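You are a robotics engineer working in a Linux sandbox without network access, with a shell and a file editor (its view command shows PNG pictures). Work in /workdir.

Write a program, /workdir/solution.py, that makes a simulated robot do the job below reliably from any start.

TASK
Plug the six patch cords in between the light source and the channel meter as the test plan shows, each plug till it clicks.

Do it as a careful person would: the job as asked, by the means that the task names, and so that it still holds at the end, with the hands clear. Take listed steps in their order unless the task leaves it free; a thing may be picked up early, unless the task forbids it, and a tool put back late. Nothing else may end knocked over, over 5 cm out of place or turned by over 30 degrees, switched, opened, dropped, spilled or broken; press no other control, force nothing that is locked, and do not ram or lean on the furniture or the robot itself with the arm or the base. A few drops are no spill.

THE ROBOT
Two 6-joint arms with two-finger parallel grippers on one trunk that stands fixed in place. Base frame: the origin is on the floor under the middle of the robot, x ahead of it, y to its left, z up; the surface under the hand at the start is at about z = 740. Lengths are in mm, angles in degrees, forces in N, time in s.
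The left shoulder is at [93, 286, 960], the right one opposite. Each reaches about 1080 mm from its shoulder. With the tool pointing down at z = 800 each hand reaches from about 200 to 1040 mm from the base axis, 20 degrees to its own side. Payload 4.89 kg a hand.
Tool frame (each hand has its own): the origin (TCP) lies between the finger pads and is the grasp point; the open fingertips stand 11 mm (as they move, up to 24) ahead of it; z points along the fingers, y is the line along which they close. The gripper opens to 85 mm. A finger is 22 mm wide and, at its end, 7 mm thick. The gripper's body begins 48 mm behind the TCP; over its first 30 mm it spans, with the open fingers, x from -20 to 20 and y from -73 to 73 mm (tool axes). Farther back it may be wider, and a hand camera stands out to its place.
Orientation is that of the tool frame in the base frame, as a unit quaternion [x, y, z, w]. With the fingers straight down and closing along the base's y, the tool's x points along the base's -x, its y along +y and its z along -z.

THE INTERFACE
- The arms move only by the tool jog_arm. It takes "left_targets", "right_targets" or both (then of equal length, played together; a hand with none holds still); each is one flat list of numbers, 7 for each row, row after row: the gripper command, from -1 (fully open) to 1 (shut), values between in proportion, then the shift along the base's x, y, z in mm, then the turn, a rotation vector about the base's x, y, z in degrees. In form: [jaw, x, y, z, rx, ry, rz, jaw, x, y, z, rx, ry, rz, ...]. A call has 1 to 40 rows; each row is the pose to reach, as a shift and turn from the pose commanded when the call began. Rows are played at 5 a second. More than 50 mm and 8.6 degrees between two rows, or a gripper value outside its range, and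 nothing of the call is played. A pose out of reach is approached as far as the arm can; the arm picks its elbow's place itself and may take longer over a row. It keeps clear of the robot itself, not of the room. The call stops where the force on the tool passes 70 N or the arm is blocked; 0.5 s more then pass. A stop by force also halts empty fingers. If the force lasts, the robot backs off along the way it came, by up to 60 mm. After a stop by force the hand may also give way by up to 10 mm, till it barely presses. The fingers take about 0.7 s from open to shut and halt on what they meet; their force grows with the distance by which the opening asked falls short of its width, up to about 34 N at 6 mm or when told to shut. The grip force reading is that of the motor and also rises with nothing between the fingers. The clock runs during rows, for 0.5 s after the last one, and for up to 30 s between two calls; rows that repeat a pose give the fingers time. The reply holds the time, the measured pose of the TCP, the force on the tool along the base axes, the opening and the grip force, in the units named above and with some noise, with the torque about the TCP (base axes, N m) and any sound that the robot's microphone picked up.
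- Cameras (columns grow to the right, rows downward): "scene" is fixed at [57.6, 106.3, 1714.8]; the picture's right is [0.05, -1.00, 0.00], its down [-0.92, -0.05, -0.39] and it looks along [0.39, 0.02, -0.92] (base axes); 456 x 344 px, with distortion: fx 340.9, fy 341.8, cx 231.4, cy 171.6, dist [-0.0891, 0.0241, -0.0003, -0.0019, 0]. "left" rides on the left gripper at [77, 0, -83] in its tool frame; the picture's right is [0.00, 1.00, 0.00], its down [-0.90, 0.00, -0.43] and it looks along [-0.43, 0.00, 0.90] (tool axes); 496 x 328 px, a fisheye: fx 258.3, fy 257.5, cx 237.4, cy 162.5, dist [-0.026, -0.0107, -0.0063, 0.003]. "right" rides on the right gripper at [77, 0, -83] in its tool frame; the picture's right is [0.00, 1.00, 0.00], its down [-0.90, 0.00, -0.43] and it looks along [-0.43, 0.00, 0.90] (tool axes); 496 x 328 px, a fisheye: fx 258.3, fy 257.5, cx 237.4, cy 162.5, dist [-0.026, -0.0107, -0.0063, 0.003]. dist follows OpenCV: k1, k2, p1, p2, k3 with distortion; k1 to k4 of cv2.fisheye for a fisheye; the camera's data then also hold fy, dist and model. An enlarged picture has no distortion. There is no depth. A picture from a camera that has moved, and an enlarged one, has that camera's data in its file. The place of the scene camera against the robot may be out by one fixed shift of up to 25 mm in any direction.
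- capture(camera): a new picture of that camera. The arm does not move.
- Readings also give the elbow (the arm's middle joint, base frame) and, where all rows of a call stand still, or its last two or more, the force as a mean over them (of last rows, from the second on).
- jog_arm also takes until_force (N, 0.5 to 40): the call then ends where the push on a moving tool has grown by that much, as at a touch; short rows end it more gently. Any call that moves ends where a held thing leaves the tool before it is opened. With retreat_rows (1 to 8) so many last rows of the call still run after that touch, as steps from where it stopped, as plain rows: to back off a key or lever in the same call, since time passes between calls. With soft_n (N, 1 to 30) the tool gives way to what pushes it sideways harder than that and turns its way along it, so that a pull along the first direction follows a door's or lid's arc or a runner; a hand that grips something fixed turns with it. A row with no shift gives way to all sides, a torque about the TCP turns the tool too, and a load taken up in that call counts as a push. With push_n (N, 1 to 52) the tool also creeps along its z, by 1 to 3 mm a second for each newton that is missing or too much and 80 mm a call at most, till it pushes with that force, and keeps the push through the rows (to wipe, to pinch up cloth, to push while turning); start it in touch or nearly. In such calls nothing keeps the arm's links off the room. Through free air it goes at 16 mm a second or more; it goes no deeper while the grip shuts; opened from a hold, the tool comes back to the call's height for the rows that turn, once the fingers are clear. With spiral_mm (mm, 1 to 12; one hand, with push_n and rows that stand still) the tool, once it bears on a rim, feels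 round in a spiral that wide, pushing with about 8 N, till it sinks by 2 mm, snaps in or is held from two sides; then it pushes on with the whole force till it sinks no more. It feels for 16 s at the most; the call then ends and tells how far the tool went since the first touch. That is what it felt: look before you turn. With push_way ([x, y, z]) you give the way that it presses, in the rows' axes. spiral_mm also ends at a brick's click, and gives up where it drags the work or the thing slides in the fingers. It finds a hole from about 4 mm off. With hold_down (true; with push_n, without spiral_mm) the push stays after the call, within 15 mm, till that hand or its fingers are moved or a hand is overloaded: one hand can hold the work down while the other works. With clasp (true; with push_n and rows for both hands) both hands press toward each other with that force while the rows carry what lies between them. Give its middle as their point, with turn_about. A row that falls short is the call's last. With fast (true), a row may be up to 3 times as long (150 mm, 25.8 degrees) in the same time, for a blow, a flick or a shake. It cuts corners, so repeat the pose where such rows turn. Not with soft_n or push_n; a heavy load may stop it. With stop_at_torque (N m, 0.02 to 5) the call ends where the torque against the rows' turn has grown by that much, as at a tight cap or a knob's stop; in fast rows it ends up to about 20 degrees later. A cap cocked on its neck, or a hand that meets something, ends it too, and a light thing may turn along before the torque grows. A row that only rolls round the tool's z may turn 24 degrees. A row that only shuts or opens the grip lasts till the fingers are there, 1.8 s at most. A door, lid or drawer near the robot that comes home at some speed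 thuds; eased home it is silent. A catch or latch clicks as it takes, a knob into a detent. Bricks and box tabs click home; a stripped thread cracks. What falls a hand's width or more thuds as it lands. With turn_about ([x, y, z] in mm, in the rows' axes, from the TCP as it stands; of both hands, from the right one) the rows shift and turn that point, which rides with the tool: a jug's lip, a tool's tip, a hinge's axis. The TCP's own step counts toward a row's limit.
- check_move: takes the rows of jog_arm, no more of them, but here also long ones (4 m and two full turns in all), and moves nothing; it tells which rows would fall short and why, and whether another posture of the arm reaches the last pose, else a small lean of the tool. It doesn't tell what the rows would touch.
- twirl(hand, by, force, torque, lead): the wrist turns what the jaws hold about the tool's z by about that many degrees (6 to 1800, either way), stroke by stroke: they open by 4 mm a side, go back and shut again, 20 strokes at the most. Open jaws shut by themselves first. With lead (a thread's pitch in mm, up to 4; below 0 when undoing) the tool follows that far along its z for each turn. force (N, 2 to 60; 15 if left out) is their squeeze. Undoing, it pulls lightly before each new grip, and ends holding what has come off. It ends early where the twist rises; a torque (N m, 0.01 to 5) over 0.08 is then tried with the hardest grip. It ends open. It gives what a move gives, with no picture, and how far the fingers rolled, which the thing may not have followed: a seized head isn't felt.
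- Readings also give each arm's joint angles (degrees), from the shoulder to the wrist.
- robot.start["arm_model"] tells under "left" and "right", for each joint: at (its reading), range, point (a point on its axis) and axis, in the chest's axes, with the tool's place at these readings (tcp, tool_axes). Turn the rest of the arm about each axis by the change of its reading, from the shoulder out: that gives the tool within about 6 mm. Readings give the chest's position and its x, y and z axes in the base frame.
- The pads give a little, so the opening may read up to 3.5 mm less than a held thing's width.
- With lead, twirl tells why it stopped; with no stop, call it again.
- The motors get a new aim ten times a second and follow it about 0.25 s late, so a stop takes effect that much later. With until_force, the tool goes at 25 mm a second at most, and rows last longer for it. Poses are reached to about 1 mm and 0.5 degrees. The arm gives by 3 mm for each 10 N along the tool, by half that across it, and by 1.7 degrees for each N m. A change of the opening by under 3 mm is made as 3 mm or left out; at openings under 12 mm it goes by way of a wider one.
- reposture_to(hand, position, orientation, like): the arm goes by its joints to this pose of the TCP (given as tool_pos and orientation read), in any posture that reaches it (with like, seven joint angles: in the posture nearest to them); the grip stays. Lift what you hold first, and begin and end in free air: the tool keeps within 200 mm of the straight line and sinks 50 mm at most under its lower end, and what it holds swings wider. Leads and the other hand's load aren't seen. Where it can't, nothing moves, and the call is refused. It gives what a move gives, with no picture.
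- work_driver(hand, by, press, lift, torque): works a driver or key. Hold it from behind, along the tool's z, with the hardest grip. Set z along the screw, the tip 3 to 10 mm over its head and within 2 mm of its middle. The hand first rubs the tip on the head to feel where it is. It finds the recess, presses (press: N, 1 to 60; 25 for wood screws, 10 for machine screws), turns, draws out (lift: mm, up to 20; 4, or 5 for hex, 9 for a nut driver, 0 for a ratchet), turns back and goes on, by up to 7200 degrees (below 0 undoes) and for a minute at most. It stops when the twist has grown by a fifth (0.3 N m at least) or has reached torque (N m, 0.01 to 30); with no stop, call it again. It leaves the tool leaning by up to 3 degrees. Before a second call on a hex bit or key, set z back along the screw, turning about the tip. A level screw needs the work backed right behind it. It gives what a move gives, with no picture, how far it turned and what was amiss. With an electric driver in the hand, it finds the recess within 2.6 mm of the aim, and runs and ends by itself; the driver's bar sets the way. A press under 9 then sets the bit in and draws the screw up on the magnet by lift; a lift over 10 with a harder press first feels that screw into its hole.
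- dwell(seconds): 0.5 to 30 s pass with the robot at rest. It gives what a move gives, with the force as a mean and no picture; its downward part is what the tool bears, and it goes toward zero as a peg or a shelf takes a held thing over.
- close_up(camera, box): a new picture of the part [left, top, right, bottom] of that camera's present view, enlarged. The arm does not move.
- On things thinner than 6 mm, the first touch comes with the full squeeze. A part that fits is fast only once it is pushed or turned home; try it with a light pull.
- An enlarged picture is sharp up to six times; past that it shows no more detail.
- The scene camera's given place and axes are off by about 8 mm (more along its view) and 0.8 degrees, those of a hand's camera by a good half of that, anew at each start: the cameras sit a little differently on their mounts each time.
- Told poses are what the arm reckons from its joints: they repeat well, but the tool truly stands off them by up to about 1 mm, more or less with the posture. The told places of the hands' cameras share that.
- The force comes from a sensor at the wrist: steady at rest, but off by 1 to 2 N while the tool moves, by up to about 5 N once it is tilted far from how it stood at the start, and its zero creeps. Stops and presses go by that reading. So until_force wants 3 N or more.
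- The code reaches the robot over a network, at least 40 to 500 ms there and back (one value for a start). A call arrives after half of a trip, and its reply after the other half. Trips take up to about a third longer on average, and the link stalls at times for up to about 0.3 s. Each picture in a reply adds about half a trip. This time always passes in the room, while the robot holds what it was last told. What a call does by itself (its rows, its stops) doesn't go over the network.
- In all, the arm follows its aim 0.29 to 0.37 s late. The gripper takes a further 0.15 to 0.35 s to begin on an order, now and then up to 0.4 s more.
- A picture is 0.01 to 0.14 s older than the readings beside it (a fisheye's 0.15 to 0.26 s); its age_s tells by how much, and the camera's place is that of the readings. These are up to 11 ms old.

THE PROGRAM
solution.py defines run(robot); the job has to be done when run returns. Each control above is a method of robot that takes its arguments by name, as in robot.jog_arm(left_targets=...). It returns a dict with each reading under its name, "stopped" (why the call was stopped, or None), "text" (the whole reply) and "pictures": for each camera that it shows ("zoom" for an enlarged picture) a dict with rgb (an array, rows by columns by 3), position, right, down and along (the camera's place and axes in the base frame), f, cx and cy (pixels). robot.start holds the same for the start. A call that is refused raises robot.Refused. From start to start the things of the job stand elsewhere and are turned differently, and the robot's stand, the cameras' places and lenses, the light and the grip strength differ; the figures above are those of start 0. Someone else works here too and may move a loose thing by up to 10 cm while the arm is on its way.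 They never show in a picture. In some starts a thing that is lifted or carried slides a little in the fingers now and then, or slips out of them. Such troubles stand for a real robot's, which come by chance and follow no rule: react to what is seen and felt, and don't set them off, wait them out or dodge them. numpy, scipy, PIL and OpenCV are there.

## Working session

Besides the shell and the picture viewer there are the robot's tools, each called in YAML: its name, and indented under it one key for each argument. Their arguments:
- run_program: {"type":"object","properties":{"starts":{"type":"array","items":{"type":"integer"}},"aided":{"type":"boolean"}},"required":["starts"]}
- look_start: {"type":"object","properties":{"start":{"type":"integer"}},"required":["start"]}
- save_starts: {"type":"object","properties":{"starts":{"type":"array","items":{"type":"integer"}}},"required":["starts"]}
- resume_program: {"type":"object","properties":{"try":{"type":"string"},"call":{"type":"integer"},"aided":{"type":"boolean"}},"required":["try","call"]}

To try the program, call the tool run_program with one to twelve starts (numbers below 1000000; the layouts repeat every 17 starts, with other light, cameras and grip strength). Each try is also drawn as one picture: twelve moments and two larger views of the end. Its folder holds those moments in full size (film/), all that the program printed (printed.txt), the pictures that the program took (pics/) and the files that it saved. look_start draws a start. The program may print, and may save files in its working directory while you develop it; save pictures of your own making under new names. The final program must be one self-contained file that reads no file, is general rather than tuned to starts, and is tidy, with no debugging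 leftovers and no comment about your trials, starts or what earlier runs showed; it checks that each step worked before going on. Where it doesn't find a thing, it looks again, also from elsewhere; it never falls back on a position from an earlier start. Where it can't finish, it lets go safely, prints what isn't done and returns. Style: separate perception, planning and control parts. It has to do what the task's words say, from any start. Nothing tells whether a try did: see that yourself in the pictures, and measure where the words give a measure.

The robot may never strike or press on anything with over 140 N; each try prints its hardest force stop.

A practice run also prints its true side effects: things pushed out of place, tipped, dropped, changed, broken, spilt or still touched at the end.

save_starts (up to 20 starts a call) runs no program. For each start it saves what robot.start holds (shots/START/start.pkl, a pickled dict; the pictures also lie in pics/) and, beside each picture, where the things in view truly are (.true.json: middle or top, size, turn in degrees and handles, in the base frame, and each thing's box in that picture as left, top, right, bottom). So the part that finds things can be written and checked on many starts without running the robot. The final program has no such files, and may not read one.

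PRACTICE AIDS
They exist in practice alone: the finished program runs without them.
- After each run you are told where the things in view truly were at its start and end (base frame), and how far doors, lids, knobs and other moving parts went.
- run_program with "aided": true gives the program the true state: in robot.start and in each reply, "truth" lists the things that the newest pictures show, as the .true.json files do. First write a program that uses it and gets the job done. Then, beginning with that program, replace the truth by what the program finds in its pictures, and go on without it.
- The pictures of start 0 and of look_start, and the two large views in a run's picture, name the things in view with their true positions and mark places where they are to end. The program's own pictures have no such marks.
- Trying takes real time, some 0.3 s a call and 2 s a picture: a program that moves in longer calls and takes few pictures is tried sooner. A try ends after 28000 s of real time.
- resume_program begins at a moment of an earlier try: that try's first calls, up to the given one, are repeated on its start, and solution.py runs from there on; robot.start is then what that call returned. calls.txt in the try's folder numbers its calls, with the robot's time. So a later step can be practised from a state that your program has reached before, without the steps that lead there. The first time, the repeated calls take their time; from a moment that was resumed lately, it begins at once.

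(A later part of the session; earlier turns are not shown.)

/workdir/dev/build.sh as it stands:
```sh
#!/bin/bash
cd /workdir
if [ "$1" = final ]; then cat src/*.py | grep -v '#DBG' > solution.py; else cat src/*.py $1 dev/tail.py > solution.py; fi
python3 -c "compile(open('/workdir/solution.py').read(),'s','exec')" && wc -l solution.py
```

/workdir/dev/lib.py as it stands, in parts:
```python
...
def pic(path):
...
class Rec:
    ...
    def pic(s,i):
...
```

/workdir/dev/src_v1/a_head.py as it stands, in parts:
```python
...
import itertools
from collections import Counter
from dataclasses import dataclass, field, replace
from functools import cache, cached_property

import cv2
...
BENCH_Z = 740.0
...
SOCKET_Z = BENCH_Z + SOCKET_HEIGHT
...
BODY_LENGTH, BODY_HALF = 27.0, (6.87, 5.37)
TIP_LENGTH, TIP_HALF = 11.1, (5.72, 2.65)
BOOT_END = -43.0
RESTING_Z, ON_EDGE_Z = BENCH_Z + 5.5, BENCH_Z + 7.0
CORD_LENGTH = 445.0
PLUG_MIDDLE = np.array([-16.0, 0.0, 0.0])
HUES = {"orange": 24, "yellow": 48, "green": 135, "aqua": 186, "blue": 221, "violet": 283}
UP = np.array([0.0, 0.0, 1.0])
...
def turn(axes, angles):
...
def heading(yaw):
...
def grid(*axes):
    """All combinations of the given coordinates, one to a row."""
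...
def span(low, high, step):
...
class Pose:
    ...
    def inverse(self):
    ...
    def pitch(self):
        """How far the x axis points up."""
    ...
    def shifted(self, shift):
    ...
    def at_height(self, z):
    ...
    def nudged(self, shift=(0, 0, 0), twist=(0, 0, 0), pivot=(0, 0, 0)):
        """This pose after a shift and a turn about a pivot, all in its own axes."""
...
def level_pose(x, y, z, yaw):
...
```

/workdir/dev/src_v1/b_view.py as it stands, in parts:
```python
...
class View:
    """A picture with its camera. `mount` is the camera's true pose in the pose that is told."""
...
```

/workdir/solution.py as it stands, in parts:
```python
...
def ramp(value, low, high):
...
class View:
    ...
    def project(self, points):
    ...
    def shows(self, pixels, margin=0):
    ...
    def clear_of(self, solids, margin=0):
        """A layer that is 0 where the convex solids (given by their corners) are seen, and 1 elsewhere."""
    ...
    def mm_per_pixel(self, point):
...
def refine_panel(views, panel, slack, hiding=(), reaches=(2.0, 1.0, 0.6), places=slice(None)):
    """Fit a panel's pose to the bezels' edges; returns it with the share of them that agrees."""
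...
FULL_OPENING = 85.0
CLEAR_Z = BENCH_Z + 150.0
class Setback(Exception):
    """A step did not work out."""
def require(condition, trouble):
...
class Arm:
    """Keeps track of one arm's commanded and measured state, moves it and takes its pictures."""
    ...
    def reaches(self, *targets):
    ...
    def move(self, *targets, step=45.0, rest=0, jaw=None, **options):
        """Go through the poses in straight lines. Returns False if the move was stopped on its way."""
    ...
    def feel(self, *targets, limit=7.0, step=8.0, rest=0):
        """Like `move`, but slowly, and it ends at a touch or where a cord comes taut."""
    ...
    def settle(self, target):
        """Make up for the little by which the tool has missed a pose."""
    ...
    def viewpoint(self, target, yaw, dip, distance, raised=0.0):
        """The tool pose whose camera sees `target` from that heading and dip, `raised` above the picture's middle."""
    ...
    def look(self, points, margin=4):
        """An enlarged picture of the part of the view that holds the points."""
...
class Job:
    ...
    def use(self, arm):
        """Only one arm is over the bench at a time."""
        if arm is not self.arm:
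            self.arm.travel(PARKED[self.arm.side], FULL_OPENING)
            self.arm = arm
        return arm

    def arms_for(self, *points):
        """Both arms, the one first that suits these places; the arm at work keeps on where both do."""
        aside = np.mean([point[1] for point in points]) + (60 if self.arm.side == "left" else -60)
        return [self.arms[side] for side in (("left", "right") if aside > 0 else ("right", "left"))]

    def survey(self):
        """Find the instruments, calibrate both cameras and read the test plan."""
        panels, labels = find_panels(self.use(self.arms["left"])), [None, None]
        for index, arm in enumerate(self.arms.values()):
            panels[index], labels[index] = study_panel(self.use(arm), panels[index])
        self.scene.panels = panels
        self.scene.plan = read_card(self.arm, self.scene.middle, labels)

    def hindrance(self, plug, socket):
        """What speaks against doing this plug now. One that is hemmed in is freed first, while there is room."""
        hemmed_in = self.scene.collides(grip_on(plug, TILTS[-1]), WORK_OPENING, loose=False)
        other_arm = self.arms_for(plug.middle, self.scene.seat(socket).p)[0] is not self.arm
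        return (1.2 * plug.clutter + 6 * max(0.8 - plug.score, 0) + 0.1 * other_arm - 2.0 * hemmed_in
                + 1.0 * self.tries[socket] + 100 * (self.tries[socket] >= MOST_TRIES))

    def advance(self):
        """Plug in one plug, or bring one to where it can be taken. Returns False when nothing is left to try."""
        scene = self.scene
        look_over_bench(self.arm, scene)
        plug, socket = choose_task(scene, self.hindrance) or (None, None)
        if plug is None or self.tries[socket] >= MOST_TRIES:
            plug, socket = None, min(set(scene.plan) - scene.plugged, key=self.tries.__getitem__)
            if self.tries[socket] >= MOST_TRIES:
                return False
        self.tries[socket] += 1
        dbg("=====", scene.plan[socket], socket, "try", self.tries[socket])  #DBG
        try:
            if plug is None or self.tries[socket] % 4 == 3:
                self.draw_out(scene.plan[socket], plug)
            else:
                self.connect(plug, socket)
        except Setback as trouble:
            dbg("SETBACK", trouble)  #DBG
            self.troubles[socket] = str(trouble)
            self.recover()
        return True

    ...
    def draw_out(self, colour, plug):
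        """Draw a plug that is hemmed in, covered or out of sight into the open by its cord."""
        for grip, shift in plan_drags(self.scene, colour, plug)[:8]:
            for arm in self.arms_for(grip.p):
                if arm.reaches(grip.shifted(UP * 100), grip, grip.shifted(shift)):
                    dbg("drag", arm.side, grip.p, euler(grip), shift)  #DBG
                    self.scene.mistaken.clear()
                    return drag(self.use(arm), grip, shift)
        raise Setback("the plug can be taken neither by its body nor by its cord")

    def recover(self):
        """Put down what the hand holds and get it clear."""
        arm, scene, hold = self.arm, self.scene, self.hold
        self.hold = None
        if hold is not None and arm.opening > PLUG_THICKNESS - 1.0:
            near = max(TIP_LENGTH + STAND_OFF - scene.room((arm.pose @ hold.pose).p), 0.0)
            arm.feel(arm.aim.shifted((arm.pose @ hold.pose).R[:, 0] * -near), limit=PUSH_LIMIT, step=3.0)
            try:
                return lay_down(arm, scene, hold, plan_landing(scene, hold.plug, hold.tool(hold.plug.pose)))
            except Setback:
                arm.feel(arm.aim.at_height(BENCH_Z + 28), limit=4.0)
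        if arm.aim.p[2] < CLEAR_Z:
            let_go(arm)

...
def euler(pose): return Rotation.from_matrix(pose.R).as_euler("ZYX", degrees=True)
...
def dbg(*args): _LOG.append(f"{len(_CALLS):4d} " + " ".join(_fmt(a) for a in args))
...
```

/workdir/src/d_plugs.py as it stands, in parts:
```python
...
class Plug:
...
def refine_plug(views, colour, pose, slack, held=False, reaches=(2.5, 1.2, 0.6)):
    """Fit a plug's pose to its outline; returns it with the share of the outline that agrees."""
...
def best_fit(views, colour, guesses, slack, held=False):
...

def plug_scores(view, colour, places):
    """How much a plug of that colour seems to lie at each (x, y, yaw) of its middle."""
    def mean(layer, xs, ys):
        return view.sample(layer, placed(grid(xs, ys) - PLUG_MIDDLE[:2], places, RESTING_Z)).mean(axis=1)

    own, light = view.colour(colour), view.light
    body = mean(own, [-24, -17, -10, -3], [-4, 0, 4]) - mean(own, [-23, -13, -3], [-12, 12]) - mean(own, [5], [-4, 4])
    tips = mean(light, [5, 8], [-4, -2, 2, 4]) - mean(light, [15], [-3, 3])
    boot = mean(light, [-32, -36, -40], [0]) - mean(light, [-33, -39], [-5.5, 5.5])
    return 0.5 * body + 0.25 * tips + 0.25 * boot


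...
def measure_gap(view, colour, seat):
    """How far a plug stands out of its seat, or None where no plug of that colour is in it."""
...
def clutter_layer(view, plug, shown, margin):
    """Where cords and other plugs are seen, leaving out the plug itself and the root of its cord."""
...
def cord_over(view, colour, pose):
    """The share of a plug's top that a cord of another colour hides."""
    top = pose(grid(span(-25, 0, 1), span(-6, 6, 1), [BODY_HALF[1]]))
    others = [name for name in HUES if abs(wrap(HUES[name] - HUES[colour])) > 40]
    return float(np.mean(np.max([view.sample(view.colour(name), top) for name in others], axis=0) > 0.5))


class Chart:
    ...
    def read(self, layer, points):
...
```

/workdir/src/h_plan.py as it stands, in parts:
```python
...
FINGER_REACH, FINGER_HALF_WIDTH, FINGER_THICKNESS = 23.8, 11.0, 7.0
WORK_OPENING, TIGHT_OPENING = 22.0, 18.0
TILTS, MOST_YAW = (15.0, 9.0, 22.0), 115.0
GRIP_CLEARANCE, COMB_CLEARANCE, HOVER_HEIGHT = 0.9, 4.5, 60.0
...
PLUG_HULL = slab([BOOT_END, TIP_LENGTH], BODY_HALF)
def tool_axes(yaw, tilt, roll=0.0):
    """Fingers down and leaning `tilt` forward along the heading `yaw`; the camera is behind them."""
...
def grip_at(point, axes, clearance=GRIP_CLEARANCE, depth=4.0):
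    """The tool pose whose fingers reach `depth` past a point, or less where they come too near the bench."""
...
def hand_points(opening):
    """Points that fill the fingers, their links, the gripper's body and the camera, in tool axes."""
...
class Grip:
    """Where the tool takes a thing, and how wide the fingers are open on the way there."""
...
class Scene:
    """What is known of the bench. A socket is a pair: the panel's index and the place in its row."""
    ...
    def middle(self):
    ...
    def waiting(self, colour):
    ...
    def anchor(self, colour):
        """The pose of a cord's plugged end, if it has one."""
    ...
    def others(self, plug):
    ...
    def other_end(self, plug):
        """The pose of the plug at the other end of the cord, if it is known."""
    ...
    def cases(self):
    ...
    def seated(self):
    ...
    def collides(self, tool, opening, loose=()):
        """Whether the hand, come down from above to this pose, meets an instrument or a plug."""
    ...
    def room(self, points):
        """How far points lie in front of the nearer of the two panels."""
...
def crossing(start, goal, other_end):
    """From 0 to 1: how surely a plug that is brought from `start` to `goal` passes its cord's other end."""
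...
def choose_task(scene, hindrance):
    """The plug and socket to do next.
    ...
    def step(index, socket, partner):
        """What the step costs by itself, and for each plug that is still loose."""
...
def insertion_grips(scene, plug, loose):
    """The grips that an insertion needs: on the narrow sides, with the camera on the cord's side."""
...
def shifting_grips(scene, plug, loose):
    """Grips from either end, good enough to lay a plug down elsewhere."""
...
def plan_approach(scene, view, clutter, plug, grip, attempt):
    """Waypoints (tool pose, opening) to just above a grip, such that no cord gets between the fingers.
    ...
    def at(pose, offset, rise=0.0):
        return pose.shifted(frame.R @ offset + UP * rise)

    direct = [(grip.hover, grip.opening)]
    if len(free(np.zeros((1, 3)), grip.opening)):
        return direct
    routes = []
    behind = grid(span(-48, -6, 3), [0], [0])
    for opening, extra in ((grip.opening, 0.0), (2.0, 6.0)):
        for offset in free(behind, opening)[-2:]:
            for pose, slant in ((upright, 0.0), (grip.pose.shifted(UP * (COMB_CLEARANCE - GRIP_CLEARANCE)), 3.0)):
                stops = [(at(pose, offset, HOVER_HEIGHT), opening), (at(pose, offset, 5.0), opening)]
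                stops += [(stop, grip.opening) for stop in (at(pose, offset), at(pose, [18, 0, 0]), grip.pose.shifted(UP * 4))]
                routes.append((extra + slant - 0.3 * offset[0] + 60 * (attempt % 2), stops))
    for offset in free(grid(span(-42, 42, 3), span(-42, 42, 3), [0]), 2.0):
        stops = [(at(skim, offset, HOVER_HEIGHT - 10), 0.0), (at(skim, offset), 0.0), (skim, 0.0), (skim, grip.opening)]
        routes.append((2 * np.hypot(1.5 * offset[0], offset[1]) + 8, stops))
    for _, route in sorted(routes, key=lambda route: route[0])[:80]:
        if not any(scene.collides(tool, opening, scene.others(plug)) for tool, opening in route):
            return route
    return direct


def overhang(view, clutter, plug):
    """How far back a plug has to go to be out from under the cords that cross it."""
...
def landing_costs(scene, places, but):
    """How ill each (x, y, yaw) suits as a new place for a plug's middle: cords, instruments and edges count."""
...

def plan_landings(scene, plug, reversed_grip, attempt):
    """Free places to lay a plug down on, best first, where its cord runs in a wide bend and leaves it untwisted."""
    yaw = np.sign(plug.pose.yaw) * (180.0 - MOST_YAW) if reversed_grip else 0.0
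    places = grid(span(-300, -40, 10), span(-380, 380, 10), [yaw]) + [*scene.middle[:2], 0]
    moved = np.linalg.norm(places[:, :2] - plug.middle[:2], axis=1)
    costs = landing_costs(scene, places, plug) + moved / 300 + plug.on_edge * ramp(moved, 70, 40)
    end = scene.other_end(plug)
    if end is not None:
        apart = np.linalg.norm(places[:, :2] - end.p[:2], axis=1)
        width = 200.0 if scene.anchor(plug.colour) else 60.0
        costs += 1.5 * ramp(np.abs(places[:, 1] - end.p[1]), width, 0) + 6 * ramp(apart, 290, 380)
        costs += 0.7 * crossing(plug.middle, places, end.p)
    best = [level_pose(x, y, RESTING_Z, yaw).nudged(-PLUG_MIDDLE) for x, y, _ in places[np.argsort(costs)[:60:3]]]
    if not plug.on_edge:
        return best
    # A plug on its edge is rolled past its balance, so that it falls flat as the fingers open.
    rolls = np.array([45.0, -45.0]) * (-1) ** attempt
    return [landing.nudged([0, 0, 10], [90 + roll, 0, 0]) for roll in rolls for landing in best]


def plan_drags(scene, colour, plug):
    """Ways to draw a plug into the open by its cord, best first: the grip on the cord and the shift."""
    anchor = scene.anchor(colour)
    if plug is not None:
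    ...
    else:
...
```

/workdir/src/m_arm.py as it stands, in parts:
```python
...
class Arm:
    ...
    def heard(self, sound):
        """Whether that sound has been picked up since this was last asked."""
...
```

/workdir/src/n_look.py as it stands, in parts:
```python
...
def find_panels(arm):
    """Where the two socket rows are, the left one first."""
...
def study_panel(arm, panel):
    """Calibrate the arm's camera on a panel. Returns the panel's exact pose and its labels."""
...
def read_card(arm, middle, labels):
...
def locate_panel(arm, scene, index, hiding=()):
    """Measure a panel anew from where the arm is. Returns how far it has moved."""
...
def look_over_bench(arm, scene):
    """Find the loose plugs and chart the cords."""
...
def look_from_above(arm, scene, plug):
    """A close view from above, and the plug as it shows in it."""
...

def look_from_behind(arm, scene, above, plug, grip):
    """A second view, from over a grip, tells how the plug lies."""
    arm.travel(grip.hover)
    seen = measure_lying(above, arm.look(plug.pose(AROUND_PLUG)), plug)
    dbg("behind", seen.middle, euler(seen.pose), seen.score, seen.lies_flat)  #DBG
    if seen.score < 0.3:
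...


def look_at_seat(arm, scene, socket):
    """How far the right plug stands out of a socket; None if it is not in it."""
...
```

```bash
cd /workdir && python3 - <<'E'
p='/workdir/src/h_plan.py'; s=open(p).read()
a=s.index('def plan_landings'); b=s.index('def plan_drags')
s=s[:a]+'''def plan_landings(scene, plug, held, rolls):
    """Tool poses, best first, that lay a plug down in the open, with its cord in a wide and untwisted bend."""
    yaw = np.sign(plug.pose.yaw) * (180.0 - MOST_YAW) if held.R[0, 0] > 0 else 0.0
    places = grid(span(-300, -40, 10), span(-380, 380, 10), [yaw]) + [*scene.middle[:2], 0]
    moved = np.linalg.norm(places[:, :2] - plug.middle[:2], axis=1)
    costs = landing_costs(scene, places, plug) + moved / 300 + ramp(moved, 70, 40)
    end = scene.other_end(plug)
    if end is not None:
        width = 200.0 if scene.anchor(plug.colour) else 60.0
        costs += 1.5 * ramp(np.abs(places[:, 1] - end.p[1]), width, 0) + 0.7 * crossing(plug.middle, places, end.p)
        costs += 6 * ramp(np.linalg.norm(places[:, :2] - end.p[:2], axis=1), 290, 380)
    for roll in rolls:
        for x, y, _ in places[np.argsort(costs)[:60:3]]:
            tool = level_pose(x, y, RESTING_Z, yaw).nudged(-PLUG_MIDDLE, [roll, 0, 0]) @ held.inverse
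            tool = tool.shifted(UP * max(BENCH_Z + 0.5 - tool(hand_points(WORK_OPENING))[:, 2].min(), 0.0))
            if not scene.collides(tool, WORK_OPENING, scene.others(plug)):
                yield tool


'''+s[b:]
s=s.replace("(2.0, 6.0)):","(0.0, 6.0)):").replace("span(-42, 42, 3), [0]), 2.0):","span(-42, 42, 3), [0]), 0.0):")
open(p,'w').write(s)
E
cat > src/o_hand.py <<'E'
# ----------------------------------------------------------------------------------------------
# Control: handling plugs
# ----------------------------------------------------------------------------------------------
PLUG_WIDTH, PLUG_THICKNESS = 2 * BODY_HALF[0], 2 * BODY_HALF[1]
CARRY_RISE, STAND_OFF = 55.0, 12.0
PUSH_LIMIT = 17.0
IN_HAND = grid([-48, 30], [-8, 8], [-5, 8])


@dataclass
class Hold:
    """A plug between the fingers: how it lay, and its pose in tool axes."""
    plug: Plug
    pose: Pose
    on_edge: bool

    def tool(self, plug_pose):
        """The tool pose that brings the plug to a pose."""
        return plug_pose @ self.pose.inverse

    def gap(self, arm, seat):
        return -(seat.inverse @ arm.pose @ self.pose).p[0]


def squared(pose):
    """A plug's pose in tool axes once the pads have centred and squared it."""
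    along = pose.R[:, 0] * [1, 0, 1] / np.hypot(pose.R[0, 0], pose.R[2, 0])
    across = np.array([0.0, -np.sign(along[0]), 0.0])
    return Pose(pose(PLUG_MIDDLE) * [1, 0, 1], np.column_stack([along, across, np.cross(along, across)])).nudged(-PLUG_MIDDLE)


def close_on(arm, plug, grip, route):
    """Come in along a route and shut the fingers on a plug; higher up, if they catch a cord beside it."""
    dbg("route", len(route), [(np.round((plug.pose.inverse @ pose.nudged([0, 0, FINGER_REACH])).p - PLUG_MIDDLE).tolist(), o) for pose, o in route[1:2]], "grip", euler(grip.pose), grip.opening)  #DBG
    for pose, opening in route:
        if opening != arm.jaw:
            arm.grip(opening)
        arm.feel(pose)
        require(np.linalg.norm(arm.pose.p - pose.p) < 8.0, "something is in the fingers' way")
    if arm.aim.p[2] > grip.pose.p[2] + 14:
        arm.feel(grip.pose.shifted(UP * 13), rest=1)
    arm.feel(grip.pose, limit=5.0, step=3.0, rest=2)
    for _ in range(2):
        miss = arm.pose.p - grip.pose.p
        dbg("down", miss, arm.force, bool(arm.stopped))  #DBG
        require(miss[2] < 6.5 and np.hypot(*miss[:2]) < 3.5, "the fingers do not get down beside the plug")
        arm.grip(0.0)
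        dbg("closed", arm.opening)  #DBG
        if min(abs(arm.opening - size) for size in (PLUG_WIDTH, PLUG_THICKNESS)) < 0.9:
            return Hold(plug, squared(arm.pose.inverse @ plug.pose), arm.opening < PLUG_THICKNESS + 0.9)
        require(arm.opening > PLUG_THICKNESS, "the fingers missed the plug")
        arm.grip(grip.opening)
        arm.move(arm.aim.shifted(UP * 3.3), rest=1)
    raise Setback("the plug is not gripped cleanly")


def work_free(arm, hold, distance):
    """Draw a gripped plug backward till no cord arches over it any more. Returns a view of it."""
    back, low = -heading(hold.plug.pose.yaw), arm.aim.p[2] + 5.0
    for shift in (distance, 30.0, 30.0):
        if shift:
            arm.feel(arm.aim.at_height(low), arm.aim.at_height(low).shifted(back * shift), rest=1)
        view = arm.look((arm.pose @ hold.pose)(IN_HAND))
        dbg("free", shift, cord_over(view, hold.plug.colour, arm.pose @ hold.pose))  #DBG
        if cord_over(view, hold.plug.colour, arm.pose @ hold.pose) < 0.05:
            return view
    raise Setback("a cord lies across the plug")


def measure_hold(arm, hold, view):
    """Measure how a plug sits in the fingers. One that lay flat also tells by how much a picture alone errs."""
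    guesses = [(arm.pose @ hold.pose).nudged([x, 0, 0]) for x in (0, -4, 4, -8, 8)]
    as_it_lay, _ = best_fit([view], hold.plug.colour, guesses, [3, 2, 0, 0, 0, 0.5], held=True)
    pictured, share = fit_held(view, hold.plug.colour, as_it_lay)
    require(share > 0.3, "the plug is not seen in the fingers")
    error = pictured.inverse @ as_it_lay
    dbg("gripped", (guesses[0].inverse @ as_it_lay).p, share, "err", error.p, euler(error))  #DBG
    if hold.plug.lies_flat and abs(error(PLUG_MIDDLE)[2]) < 1.2 and abs(error.pitch) < 3.0:
        arm.sight_error = error
    hold.pose = arm.pose.inverse @ pictured @ arm.sight_error


def check_hold(arm, hold):
    """Follow a plug that has slid in the fingers. Returns the view of it."""
    require(abs(arm.opening - PLUG_WIDTH) < 1.0, "the plug has slipped out")
    before = arm.pose @ hold.pose @ arm.sight_error.inverse
    view = arm.look(before(IN_HAND))
    now, share = fit_held(view, hold.plug.colour, before)
    marks = grid([BOOT_END, 0, TIP_LENGTH], [0], [0])
    slide = np.abs(view.project(now(marks)) - view.project(before(marks)))[:, 1] * view.mm_per_pixel(now(marks))
    dbg("inhand", (before.inverse @ now).p, euler(before.inverse @ now), share, "slide", slide)  #DBG
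    require(share > 0.3, "the plug is not seen in the fingers")
    if slide.max() > 0.45:
        hold.pose = arm.pose.inverse @ now @ arm.sight_error
    return view


def carry(arm, scene, target):
    """Carry a plug over the cords to a tool pose, keeping away from the panels on the way."""
    z = max(target.p[2], SOCKET_Z + 60.0)
    stops = [arm.aim.shifted(UP * 15)]
    stops += [pose.shifted([-max(70.0 - scene.room(pose.p), 0.0), 0, 0]).at_height(z) for pose in (arm.aim, target)]
    done = arm.feel(*stops, target.at_height(z), target, step=12.0, rest=1)
    dbg("carried", arm.opening, arm.force, arm.sounds, arm.stopped)  #DBG
    require(arm.opening > PLUG_THICKNESS - 1.0, "the plug has slipped out")
    require(done, "the cord holds the plug back")


def before_socket(scene, hold, socket, gap, rise=0.0):
    """The tool pose that has the plug's tips `gap` in front of its socket."""
    return hold.tool(scene.seat(socket).nudged([-TIP_LENGTH - gap, 0, rise]))


def bring_to(arm, scene, hold, socket):
    """Carry a plug to its socket, wherever the instrument now stands."""
    for _ in range(3):
        carry(arm, scene, before_socket(scene, hold, socket, STAND_OFF + 2, CARRY_RISE))
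        if locate_panel(arm, scene, socket[0], [(arm.pose @ hold.pose)(PLUG_HULL)]) < 7.0:
            return
    raise Setback("the instrument does not stay in its place")


def line_up(arm, scene, hold, socket):
    """Set the plug in line with its socket, by a picture that shows both."""
    for _ in range(3):
        require(arm.feel(before_socket(scene, hold, socket, STAND_OFF), rest=2), "something lies in front of the socket")
        sat = hold.pose
        view = check_hold(arm, hold)
        home = before_socket(scene, hold, socket, -TIP_LENGTH)
        require(abs(home.pitch + 15) < 15 and scene.room(home(grid([-FINGER_HALF_WIDTH], [0], [FINGER_REACH]))) > 0.5,
                "the plug has slid too far in the fingers")
        if hold.pose is sat:
            break
    panel = scene.panels[socket[0]]
    hiding = [(arm.pose @ hold.pose)(PLUG_HULL), *scene.seated()]
    seen, share = refine_panel([view], panel, [0, 2, 2, 0, 0, 0], hiding, (1.2, 0.6), [socket[1]])
    dbg("socket", (panel.inverse @ seen).p, share)  #DBG
    require(share > 0.25, "the socket is not seen in front of the plug")
    scene.panels[socket[0]] = seen.at_height(SOCKET_Z)
    ready = before_socket(scene, hold, socket, 2.0)
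    require(arm.feel(ready, step=4.0, rest=2), "something lies in front of the socket")
    arm.settle(ready)


def push_in(arm, hold, seat):
    """Push a lined-up plug in till it clicks. It goes in one steady movement, since it sticks once it rests."""
    way, idle = seat.R[:, 0], arm.force
    arm.heard("snap")
    dbg("start", (seat.inverse @ arm.pose @ hold.pose).p, euler(seat.inverse @ arm.pose @ hold.pose))  #DBG
    for travel in (hold.gap(arm, seat) + 4.5, 2.0, 2.0, 2.0):
        spare = PUSH_LIMIT + (arm.force - idle) @ way
        unhindered = spare > 1.5 and arm.feel(arm.aim.shifted(way * travel), limit=max(spare, 3.0), step=0.5, rest=2)
        dbg("  push", (seat.inverse @ arm.pose @ hold.pose).p, (arm.force - idle) @ seat.R, arm.sounds, bool(arm.stopped))  #DBG
        clicked = arm.heard("snap")
        if clicked or not unhindered:
            break
    arm.move(arm.aim.shifted(way * min((arm.pose.p - arm.aim.p) @ way, 0.0)), rest=1)
    return clicked


def feel_for_socket(arm, hold, seat):
    """Find the opening by touch, and put the miss down to how the plug sits in the fingers."""
    arm.move(rest=6, push_n=8, spiral_mm=3, push_way=[float(v) for v in seat.R[:, 0]])
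    tip = (seat.inverse @ arm.pose @ hold.pose)([TIP_LENGTH, 0, 0])
    dbg("spiral", tip, arm.stopped)  #DBG
    if tip[0] > 3.0:
        hold.pose = hold.pose.nudged(-np.clip(tip * [0, 1, 1], -2.5, 2.5))


def draw_back(arm, hold, seat):
    """Draw a plug that has not clicked straight out of its socket."""
    arm.move(arm.aim.shifted(-seat.R[:, 0] * max(TIP_LENGTH + 6.0 - hold.gap(arm, seat), 0.0)), step=0.8, rest=1)


def insert(arm, scene, hold, socket):
    """Plug in a plug that is held at its socket; where it sticks, draw it back and line it up anew."""
    for attempt in range(4):
        line_up(arm, scene, hold, socket)
        seat = scene.seat(socket)
        if push_in(arm, hold, seat):
            return
        if attempt and hold.gap(arm, seat) > TIP_LENGTH - 2.0:
            feel_for_socket(arm, hold, seat)
        draw_back(arm, hold, seat)
    raise Setback("the plug did not click")


def let_go(arm):
    """Open the fingers a little and draw them up and away."""
    arm.grip(WORK_OPENING)
    back = arm.aim.R[:, 2] * [-1, -1, 0]
    arm.feel(arm.aim.shifted(UP * 25 + back * 20), limit=10.0)
    arm.move(arm.aim.shifted(UP * 45), rest=1)


def set_down(arm):
    """Lower what the fingers hold till something bears it, and let go."""
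    lowest = arm.aim(hand_points(WORK_OPENING))[:, 2].min()
    arm.feel(arm.aim.shifted(-UP * max(lowest - BENCH_Z - 0.5, 0.0)), limit=4.0, step=3.0)
    let_go(arm)


def lay_down(arm, scene, hold, attempt):
    """Lay the held plug down in the open. One on its edge is rolled past its balance, to fall flat."""
    rolls = np.array([45.0, -45.0]) * (-1) ** attempt if hold.on_edge else [0.0]
    for tool in plan_landings(scene, hold.plug, hold.pose, rolls):
        if arm.reaches(tool.shifted(UP * 60), tool):
            dbg("lay", (tool @ hold.pose)(PLUG_MIDDLE), euler(tool @ hold.pose))  #DBG
            carry(arm, scene, tool.shifted(UP * 20))
            return set_down(arm)
    raise Setback("there is no room to lay the plug down")


def drag(arm, grip, shift):
    """Pinch a cord where it lies and draw it along, with its plug in tow."""
    arm.travel(grip.hover, grip.opening)
    require(arm.feel(grip.pose.shifted(UP * 10)), "something is in the fingers' way")
    arm.feel(grip.pose, limit=4.0, step=1.5)
    arm.move(arm.aim.at_height(arm.pose.p[2] + 0.6), jaw=0.0, rest=3)
    dbg("pinched", arm.opening, arm.pose.p - grip.pose.p, arm.force)  #DBG
    lifted = arm.aim.shifted(UP * 12)
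    arm.feel(lifted, lifted.shifted(shift), limit=5.0)
    arm.feel(arm.aim.at_height(grip.pose.p[2] + 5), limit=4.0)
    let_go(arm)


E
cat > src/p_job.py <<'E'
# ----------------------------------------------------------------------------------------------
# Control: the job
# ----------------------------------------------------------------------------------------------
PARKED = {"left": Pose(np.array([420.0, 540.0, 1090.0]), tool_axes(0, 0)),
          "right": Pose(np.array([420.0, -540.0, 1090.0]), tool_axes(0, 0))}
MOST_ROUNDS, MOST_TRIES = 26, 6
SEATED_GAP = 2.0


class Job:
    def __init__(self, robot):
        self.arms = {side: Arm(robot, side) for side in PARKED}
        self.arm = self.arms["right"]
        self.scene = Scene()
        self.hold = None
        self.tries = Counter()
        self.troubles = {}

    def use(self, arm):
        """Only one arm is over the bench at a time."""
        if arm is not self.arm:
            self.arm.travel(PARKED[self.arm.side], FULL_OPENING)
            self.arm = arm
        return arm

    def arms_for(self, *points):
        """Both arms, the one first that suits these places; the arm at work keeps on where both do."""
        aside = np.mean([point[1] for point in points]) + (60 if self.arm.side == "left" else -60)
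        return [self.arms[side] for side in (("left", "right") if aside > 0 else ("right", "left"))]

    def attempt(self, subject, step, *arguments):
        """Do a step; after a setback, note it and get the hand clear. Returns whether the step worked."""
        try:
            step(*arguments)
            return True
        except Setback as trouble:
            dbg("SETBACK", trouble)  #DBG
            self.troubles[subject] = str(trouble)
            self.recover()
            return False

    def recover(self):
        """Put down what the hand holds and get it clear."""
        arm, scene, hold = self.arm, self.scene, self.hold
        self.hold = None
        if hold is not None and arm.opening > PLUG_THICKNESS - 1.0:
            plug = arm.pose @ hold.pose
            if plug.p[2] > BENCH_Z + 25:
                near = max(TIP_LENGTH + STAND_OFF - scene.room(plug.p), 0.0)
                arm.feel(arm.aim.shifted([-near, 0, 0]), limit=PUSH_LIMIT, step=3.0)
                with suppress(Setback):
                    return lay_down(arm, scene, hold, self.tries[hold.plug.colour])
            set_down(arm)
        elif arm.aim.p[2] < CLEAR_Z:
            let_go(arm)

    def survey(self):
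        """Find the instruments, calibrate both cameras and read the test plan."""
        panels, labels = find_panels(self.use(self.arms["left"])), [None, None]
        for index, arm in enumerate(self.arms.values()):
            panels[index], labels[index] = study_panel(self.use(arm), panels[index])
        self.scene.panels = panels
        self.scene.plan = read_card(self.arm, self.scene.middle, labels)

    def hindrance(self, plug, socket):
        """What speaks against doing this plug now. One that is hemmed in is freed first, while there is room."""
        hemmed_in = abs(plug.pose.yaw) < MOST_YAW and not insertion_grips(self.scene, plug, ())
        other_arm = self.arms_for(plug.middle, self.scene.seat(socket).p)[0] is not self.arm
        tries = self.tries[plug.colour]
        return (0.8 * plug.clutter + 6 * max(0.8 - plug.score, 0) + 0.1 * other_arm - 8.0 * (hemmed_in and tries < 3)
                + 0.7 * max(tries - 2, 0) + 100 * (tries >= MOST_TRIES))

    def open_colours(self):
        return [colour for colour in HUES if self.scene.waiting(colour) and self.tries[colour] < MOST_TRIES]

    def advance(self):
        """Plug in one plug, or bring one to where it can be taken."""
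        look_over_bench(self.arm, self.scene)
        plug, socket = choose_task(self.scene, self.hindrance)
        if plug is not None and plug.colour in self.open_colours():
            colour = plug.colour
        else:
            plug, colour = None, min(self.open_colours(), key=self.tries.__getitem__)
        self.tries[colour] += 1
        dbg("=====", colour, socket, "try", self.tries[colour])  #DBG
        if plug is None:
            self.attempt(colour, self.search, colour)
        else:
            self.attempt(colour, self.connect, plug, socket)

    def search(self, colour):
        """A plug that is not seen on the bench may stick in a socket; else its cord leads to it."""
        if self.tries[colour] % 2 == 0 or not self.inspect():
            self.draw_out(colour, None)

    def find_grip(self, arms, plug, socket):
        """The best grip that one of the arms reaches, that arm, and whether it serves to plug the plug in."""
        scene, loose = self.scene, self.scene.others(plug)
        for arm, grip in itertools.product(arms, insertion_grips(scene, plug, loose)):
            home = scene.seat(socket) @ squared(grip.pose.inverse @ plug.pose).inverse
            if arm.reaches(grip.pose.shifted(UP * 100), grip.pose, grip.hover, home.shifted(UP * CARRY_RISE), home):
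                return grip, arm, True
        for arm, grip in itertools.product(arms, shifting_grips(scene, plug, loose)):
            if arm.reaches(grip.pose.shifted(UP * 100), grip.pose):
                return grip, arm, False
        return None, None, False

    def connect(self, plug, socket):
        scene, attempt = self.scene, self.tries[plug.colour] - 1
        grip, arm, _ = self.find_grip(self.arms_for(plug.middle, scene.seat(socket).p), plug, socket)
        if grip is None or attempt % 3 == 2 and plug.clutter > 0.5:
            return self.draw_out(plug.colour, plug)
        view, seen = look_from_above(self.use(arm), scene, plug)
        seen = look_from_behind(arm, scene, view, seen, grip.pose.shifted(seen.middle - plug.middle + UP * HOVER_HEIGHT))
        scene.loose = scene.others(plug)
        grip, _, serves = self.find_grip([arm], seen, socket)
        if grip is None:
            return self.draw_out(seen.colour, seen)
        clutter = clutter_layer(view, seen, view.clear_of(scene.cases(), 2), 1.5)
        hold = self.hold = close_on(arm, seen, grip, plan_approach(scene, view, clutter, seen, grip, attempt))
        view = work_free(arm, hold, overhang(view, clutter, seen))
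        if serves and not hold.on_edge:
            measure_hold(arm, hold, view)
            bring_to(arm, scene, hold, socket)
            insert(arm, scene, hold, socket)
            self.leave_in(socket)
        else:
            lay_down(arm, scene, hold, attempt)
            self.hold = None

    def leave_in(self, socket):
        self.hold = None
        self.scene.plugged.add(socket)
        self.tries[self.scene.plan[socket]] = 0
        let_go(self.arm)

    def draw_out(self, colour, plug):
        """Draw a plug that is hemmed in, covered or out of sight into the open by its cord."""
        for grip, shift in plan_drags(self.scene, colour, plug)[:8]:
            for arm in self.arms_for(grip.pose.p):
                if arm.reaches(grip.pose.shifted(UP * 100), grip.pose, grip.pose.shifted(shift)):
                    dbg("drag", arm.side, grip.pose.p, euler(grip.pose), shift)  #DBG
                    self.scene.mistaken.clear()
                    return drag(self.use(arm), grip, shift)
        raise Setback("the plug can be taken neither by its body nor by its cord")

    def press_home(self, socket, gap):
        """Grip a plug that sticks in its socket without being fast, and push it in till it clicks."""
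        arm, scene, seat = self.arm, self.scene, self.scene.seat(socket)
        plug = Plug(scene.plan[socket], seat.nudged([-gap, 0, 0]), 1.0)
        grip = Grip(grip_at(plug.middle, tool_axes(seat.yaw, TILTS[0]), depth=2.0), WORK_OPENING)
        arm.travel(grip.hover, grip.opening)
        hold = self.hold = close_on(arm, plug, grip, [])
        if not push_in(arm, hold, seat):
            draw_back(arm, hold, seat)
            insert(arm, scene, hold, socket)
        self.leave_in(socket)

    def inspect(self):
        """Look at every socket and press home what is not fast. Returns whether anything was amiss."""
        scene, amiss = self.scene, False
        for index, panel in enumerate(scene.panels):
            arm = self.use(self.arms_for(panel.p)[0])
            gaps = look_at_seats(arm, scene, index, SEATED_GAP)
            dbg("inspect", index, {s[1]: g and round(float(g), 1) for s, g in gaps.items()})  #DBG
            for socket, gap in gaps.items():
                sits = gap is not None and gap < SEATED_GAP
                if (not sits) if socket in scene.plugged else gap is not None:
                    amiss = True
                    scene.plugged.discard(socket)
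                    if gap is not None:
                        self.attempt(scene.plan[socket], self.press_home, socket, gap)
        return amiss

    def work(self):
        if any(self.attempt("bench", self.survey) for _ in range(3)):
            for _ in range(MOST_ROUNDS):
                if self.open_colours():
                    self.attempt("bench", self.advance)
                elif self.attempt("bench", self.finish) and self.finished:
                    break
        with suppress(Setback):
            self.arm.travel(PARKED[self.arm.side], FULL_OPENING)
        self.report()

    def finish(self):
        self.finished = not self.inspect()

    def report(self):
        scene = self.scene
        if not scene.plan:
            print(f"Not done: no cord is plugged in, since {self.troubles['bench']}.")
        for socket in sorted(set(scene.plan) - scene.plugged):
            colour = scene.plan[socket]
            print(f"Not done: the {colour} cord is not in socket {socket[1] + 1} from the left on the "
                  f"{('left', 'right')[socket[0]]} instrument; {self.troubles.get(colour, 'it was not got to')}.")
        if scene.plan and len(scene.plugged) == len(scene.plan):
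            print("All six cords are plugged in as the test plan shows.")


def run(robot):
    Job(robot).work()
E
python3 - <<'E'
p='/workdir/src/a_head.py'; s=open(p).read()
s=s.replace("from collections import Counter\nfrom dataclasses import dataclass, field, replace\n","from collections import Counter\nfrom contextlib import suppress\nfrom dataclasses import dataclass, field\n")
s=s.replace("RESTING_Z, ON_EDGE_Z = BENCH_Z + 5.5, BENCH_Z + 7.0\n","RESTING_Z = BENCH_Z + 5.5\n")
open(p,'w').write(s)
p='/workdir/src/d_plugs.py'; s=open(p).read()
s=s.replace('''def plug_scores(''','''def fit_held(view, colour, guess):
    """The pose of a plug between the pads, where it can slide and pitch."""
    slack = [2, 0.5, 2, 0, 6, 0]
    fit = refine_plug([view], colour, guess, slack, held=True)
    if fit[1] > 0.6:
        return fit
    guesses = [guess.nudged([x, 0, z], [0, pitch, 0], PLUG_MIDDLE) for x, z, pitch in grid([-4, 0, 4], [-3, 0, 3], [-12, 0, 12])]
    return best_fit([view], colour, guesses, slack, held=True)


def plug_scores(''')
s=s.replace('''    """The share of a plug's top that a cord of another colour hides."""
    top = pose(grid(span(-25, 0, 1), span(-6, 6, 1), [BODY_HALF[1]]))''','''    """The share of a plug's body and tips that a cord of another colour hides."""
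    top = pose(np.vstack([grid(span(-25, 0, 1), span(-5, 5, 1), [BODY_HALF[1]]), grid(span(3, 8, 1), span(-4, 4, 1), [TIP_HALF[1]])]))''')
open(p,'w').write(s)
p='/workdir/src/n_look.py'; s=open(p).read()
s=s.replace("def look_from_behind(arm, scene, above, plug, grip):","def look_from_behind(arm, scene, above, plug, hover):").replace("arm.travel(grip.hover)\n    seen","arm.travel(hover)\n    seen")
a=s.index('def look_at_seat')
s=s[:a]+'''def look_at_seats(arm, scene, index, seated_gap):
    """How far the right plug stands out of each socket of a panel, or None. What is amiss gets a second look."""
    gaps = dict.fromkeys(socket for socket in sorted(scene.plan) if socket[0] == index)
    for dip in (58, 72, 45):
        doubtful = [socket for socket, gap in gaps.items() if gap is None or gap >= seated_gap]
        if dip != 58 and not scene.plugged.intersection(doubtful):
            break
        panel = scene.panels[index]
        arm.travel(arm.viewpoint(panel([-15, 0, 0]), panel.yaw, dip, 230, 6), FULL_OPENING)
        locate_panel(arm, scene, index)
        for socket in doubtful:
            seat = scene.seat(socket)
            gap = measure_gap(arm.look(seat(grid([-52, 4], [-12, 12], [-5, 5]))), scene.plan[socket], seat)
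            gaps[socket] = min((value for value in (gap, gaps[socket]) if value is not None), default=None)
    return gaps


'''
open(p,'w').write(s)
E
dev/build.sh && python3 -m pyflakes solution.py 2>&1 | head; grep -n "ON_EDGE_Z\|replace(" solution.py
```

```text
1726 solution.py
python3.13: No module named pyflakes
1044:        picked_up, self.sounds = sound in self.sounds, self.sounds.replace(sound, "")
```

```bash
cd /workdir && sed -i 's/near = max(TIP_LENGTH + STAND_OFF - scene.room(plug.p), 0.0)/near = max(60.0 - scene.room(plug.p), 0.0)/' src/p_job.py && cat > dev/t11.py <<'E'
import sys; sys.path.insert(0,'/workdir/dev')
def dbg(*a): pass
exec(open('/workdir/dev/lib.py').read())
def euler(pose): return Rotation.from_matrix(pose.R).as_euler("ZYX", degrees=True)
def nums(s): return [float(x) for x in re.findall(r'-?\d+\.\d+',s)]
PLAN={(0,0):'aqua',(1,2):'aqua',(0,1):'yellow',(1,0):'yellow',(0,2):'orange',(1,3):'orange',(0,3):'violet',(1,5):'violet',(0,4):'green',(1,1):'green',(0,5):'blue',(1,4):'blue'}
def scene_of(run,k=0):
    r=Rec(run); mounts={}; panels=[]
    for l in r.log:
        w=l.split()
        if len(w)>2 and w[1]=='cal':
            n=nums(l); mounts[w[2]]=Pose(np.array(n[:3]),turn('ZYX',n[3:6])); panels.append(level_pose(*n[6:10]))
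    sc=Scene(panels,dict(PLAN)); i=int([l for l in r.log if ' overview ' in l][k].split()[0])
    class A:
        pose=Pose(np.zeros(3),np.eye(3)); ids=[i-4,i-2,i]
        def travel(s,*a): pass
        def viewpoint(s,*a): pass
        def look(s,*a): j=s.ids.pop(0); return View(r.pic(j),mounts[r.calls[j-1][1]['camera']])
    look_over_bench(A(),sc)
    return r,mounts,sc
if __name__=='__main__':
  for run in sys.argv[1:]:
    r,mounts,sc=scene_of(run); out=[]; m=sc.middle; t=time.time()
    p=sc.loose[0]; g=insertion_grips(sc,p,sc.others(p))
    if g:
        held=squared(g[0].pose.inverse@p.pose); print(held.p,euler(held),(g[0].pose@held).p-p.pose.p, [(l@held)(PLUG_MIDDLE)-m for l in itertools.islice(plan_landings(sc,p,held,[45]),2)])
    print([(d[0].pose.p-m,d[1]) for d in plan_drags(sc,'orange',sc.loose[1])[:2]])
    while sc.loose:
        p,s=choose_task(sc,lambda p,s:-8.0*(not insertion_grips(sc,p,())))
        out.append(f"{p.colour[:2]}{p.middle[1]-m[1]:.0f}>{'ABCDEF123456'[s[0]*6+s[1]]}{'' if insertion_grips(sc,p,sc.others(p)) else '!'}"); sc.loose.remove(p); sc.plugged.add(s)
    print(run,' '.join(out),f'{time.time()-t:.1f}s')
E
python3 dev/t11.py 011_start0 011_start22 011_start26 012_start12
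```

```text
[-15.45   0.    26.13] [180. -15. 180.] [0. 0. 0.] [array([-120.  ,  300.  ,  -28.52]), array([-140.  ,  300.  ,  -28.52])]
[(array([-111.34,  218.34,  -22.2 ]), array([-28.28, -28.28,   0.  ])), (array([-131.27,  219.91,  -22.2 ]), array([-28.28, -28.28,   0.  ]))]
011_start0 or217>C aq73>A gr-35>E gr-77>2 ye-230>1 aq26>3 bl115>F vi-175>6 bl164>5 ye-276>B vi-126>D or265>4 2.3s
[-15.45   0.    26.13] [180. -15. 180.] [0. 0. 0.] [array([-160.  ,  300.  ,  -28.52]), array([-140.  ,  300.  ,  -28.52])]
[(array([-136.93,  214.51,  -22.2 ]), array([-34.64,  20.  ,   0.  ])), (array([-155.93,  215.68,  -22.2 ]), array([-34.64,  20.  ,   0.  ]))]
011_start22 aq58>A gr-46>E ye-218>1 gr-94>2 bl120>F vi-178>6 bl168>5 or213>C aq11>3 ye-266>B vi-129>D or261>4 2.4s
[(array([ 11.5, 339. , -22.2]), array([-129.9,  -75. ,    0. ])), (array([ -1.54, 338.77, -22.2 ]), array([-129.9,  -75. ,    0. ]))]
011_start26 or291>C! vi-119>D gr-62>2 aq21>3 aq70>A gr-16>E ye-206>1 bl185>F ye-253>B vi-159>6 or339>4 bl232>5 2.3s
[-15.45   0.    26.13] [180. -15. 180.] [0. 0. 0.] [array([-80.  , 180.  , -28.52]), array([-170.  ,  190.  ,  -28.52])]
[(array([-94.29, 278.05, -22.2 ]), array([-28.28,  28.28,   0.  ])), (array([-113.23,  277.36,  -22.2 ]), array([-28.28,  28.28,   0.  ]))]
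012_start12 or232>C aq68>A bl115>F gr-15>E gr-61>2 ye-219>1 vi-149>6 vi-103>D or279>4 aq20>3 bl161>5 ye-268>B 2.4s
```

```bash
cd /workdir && dev/build.sh
```

```text
1726 solution.py
```

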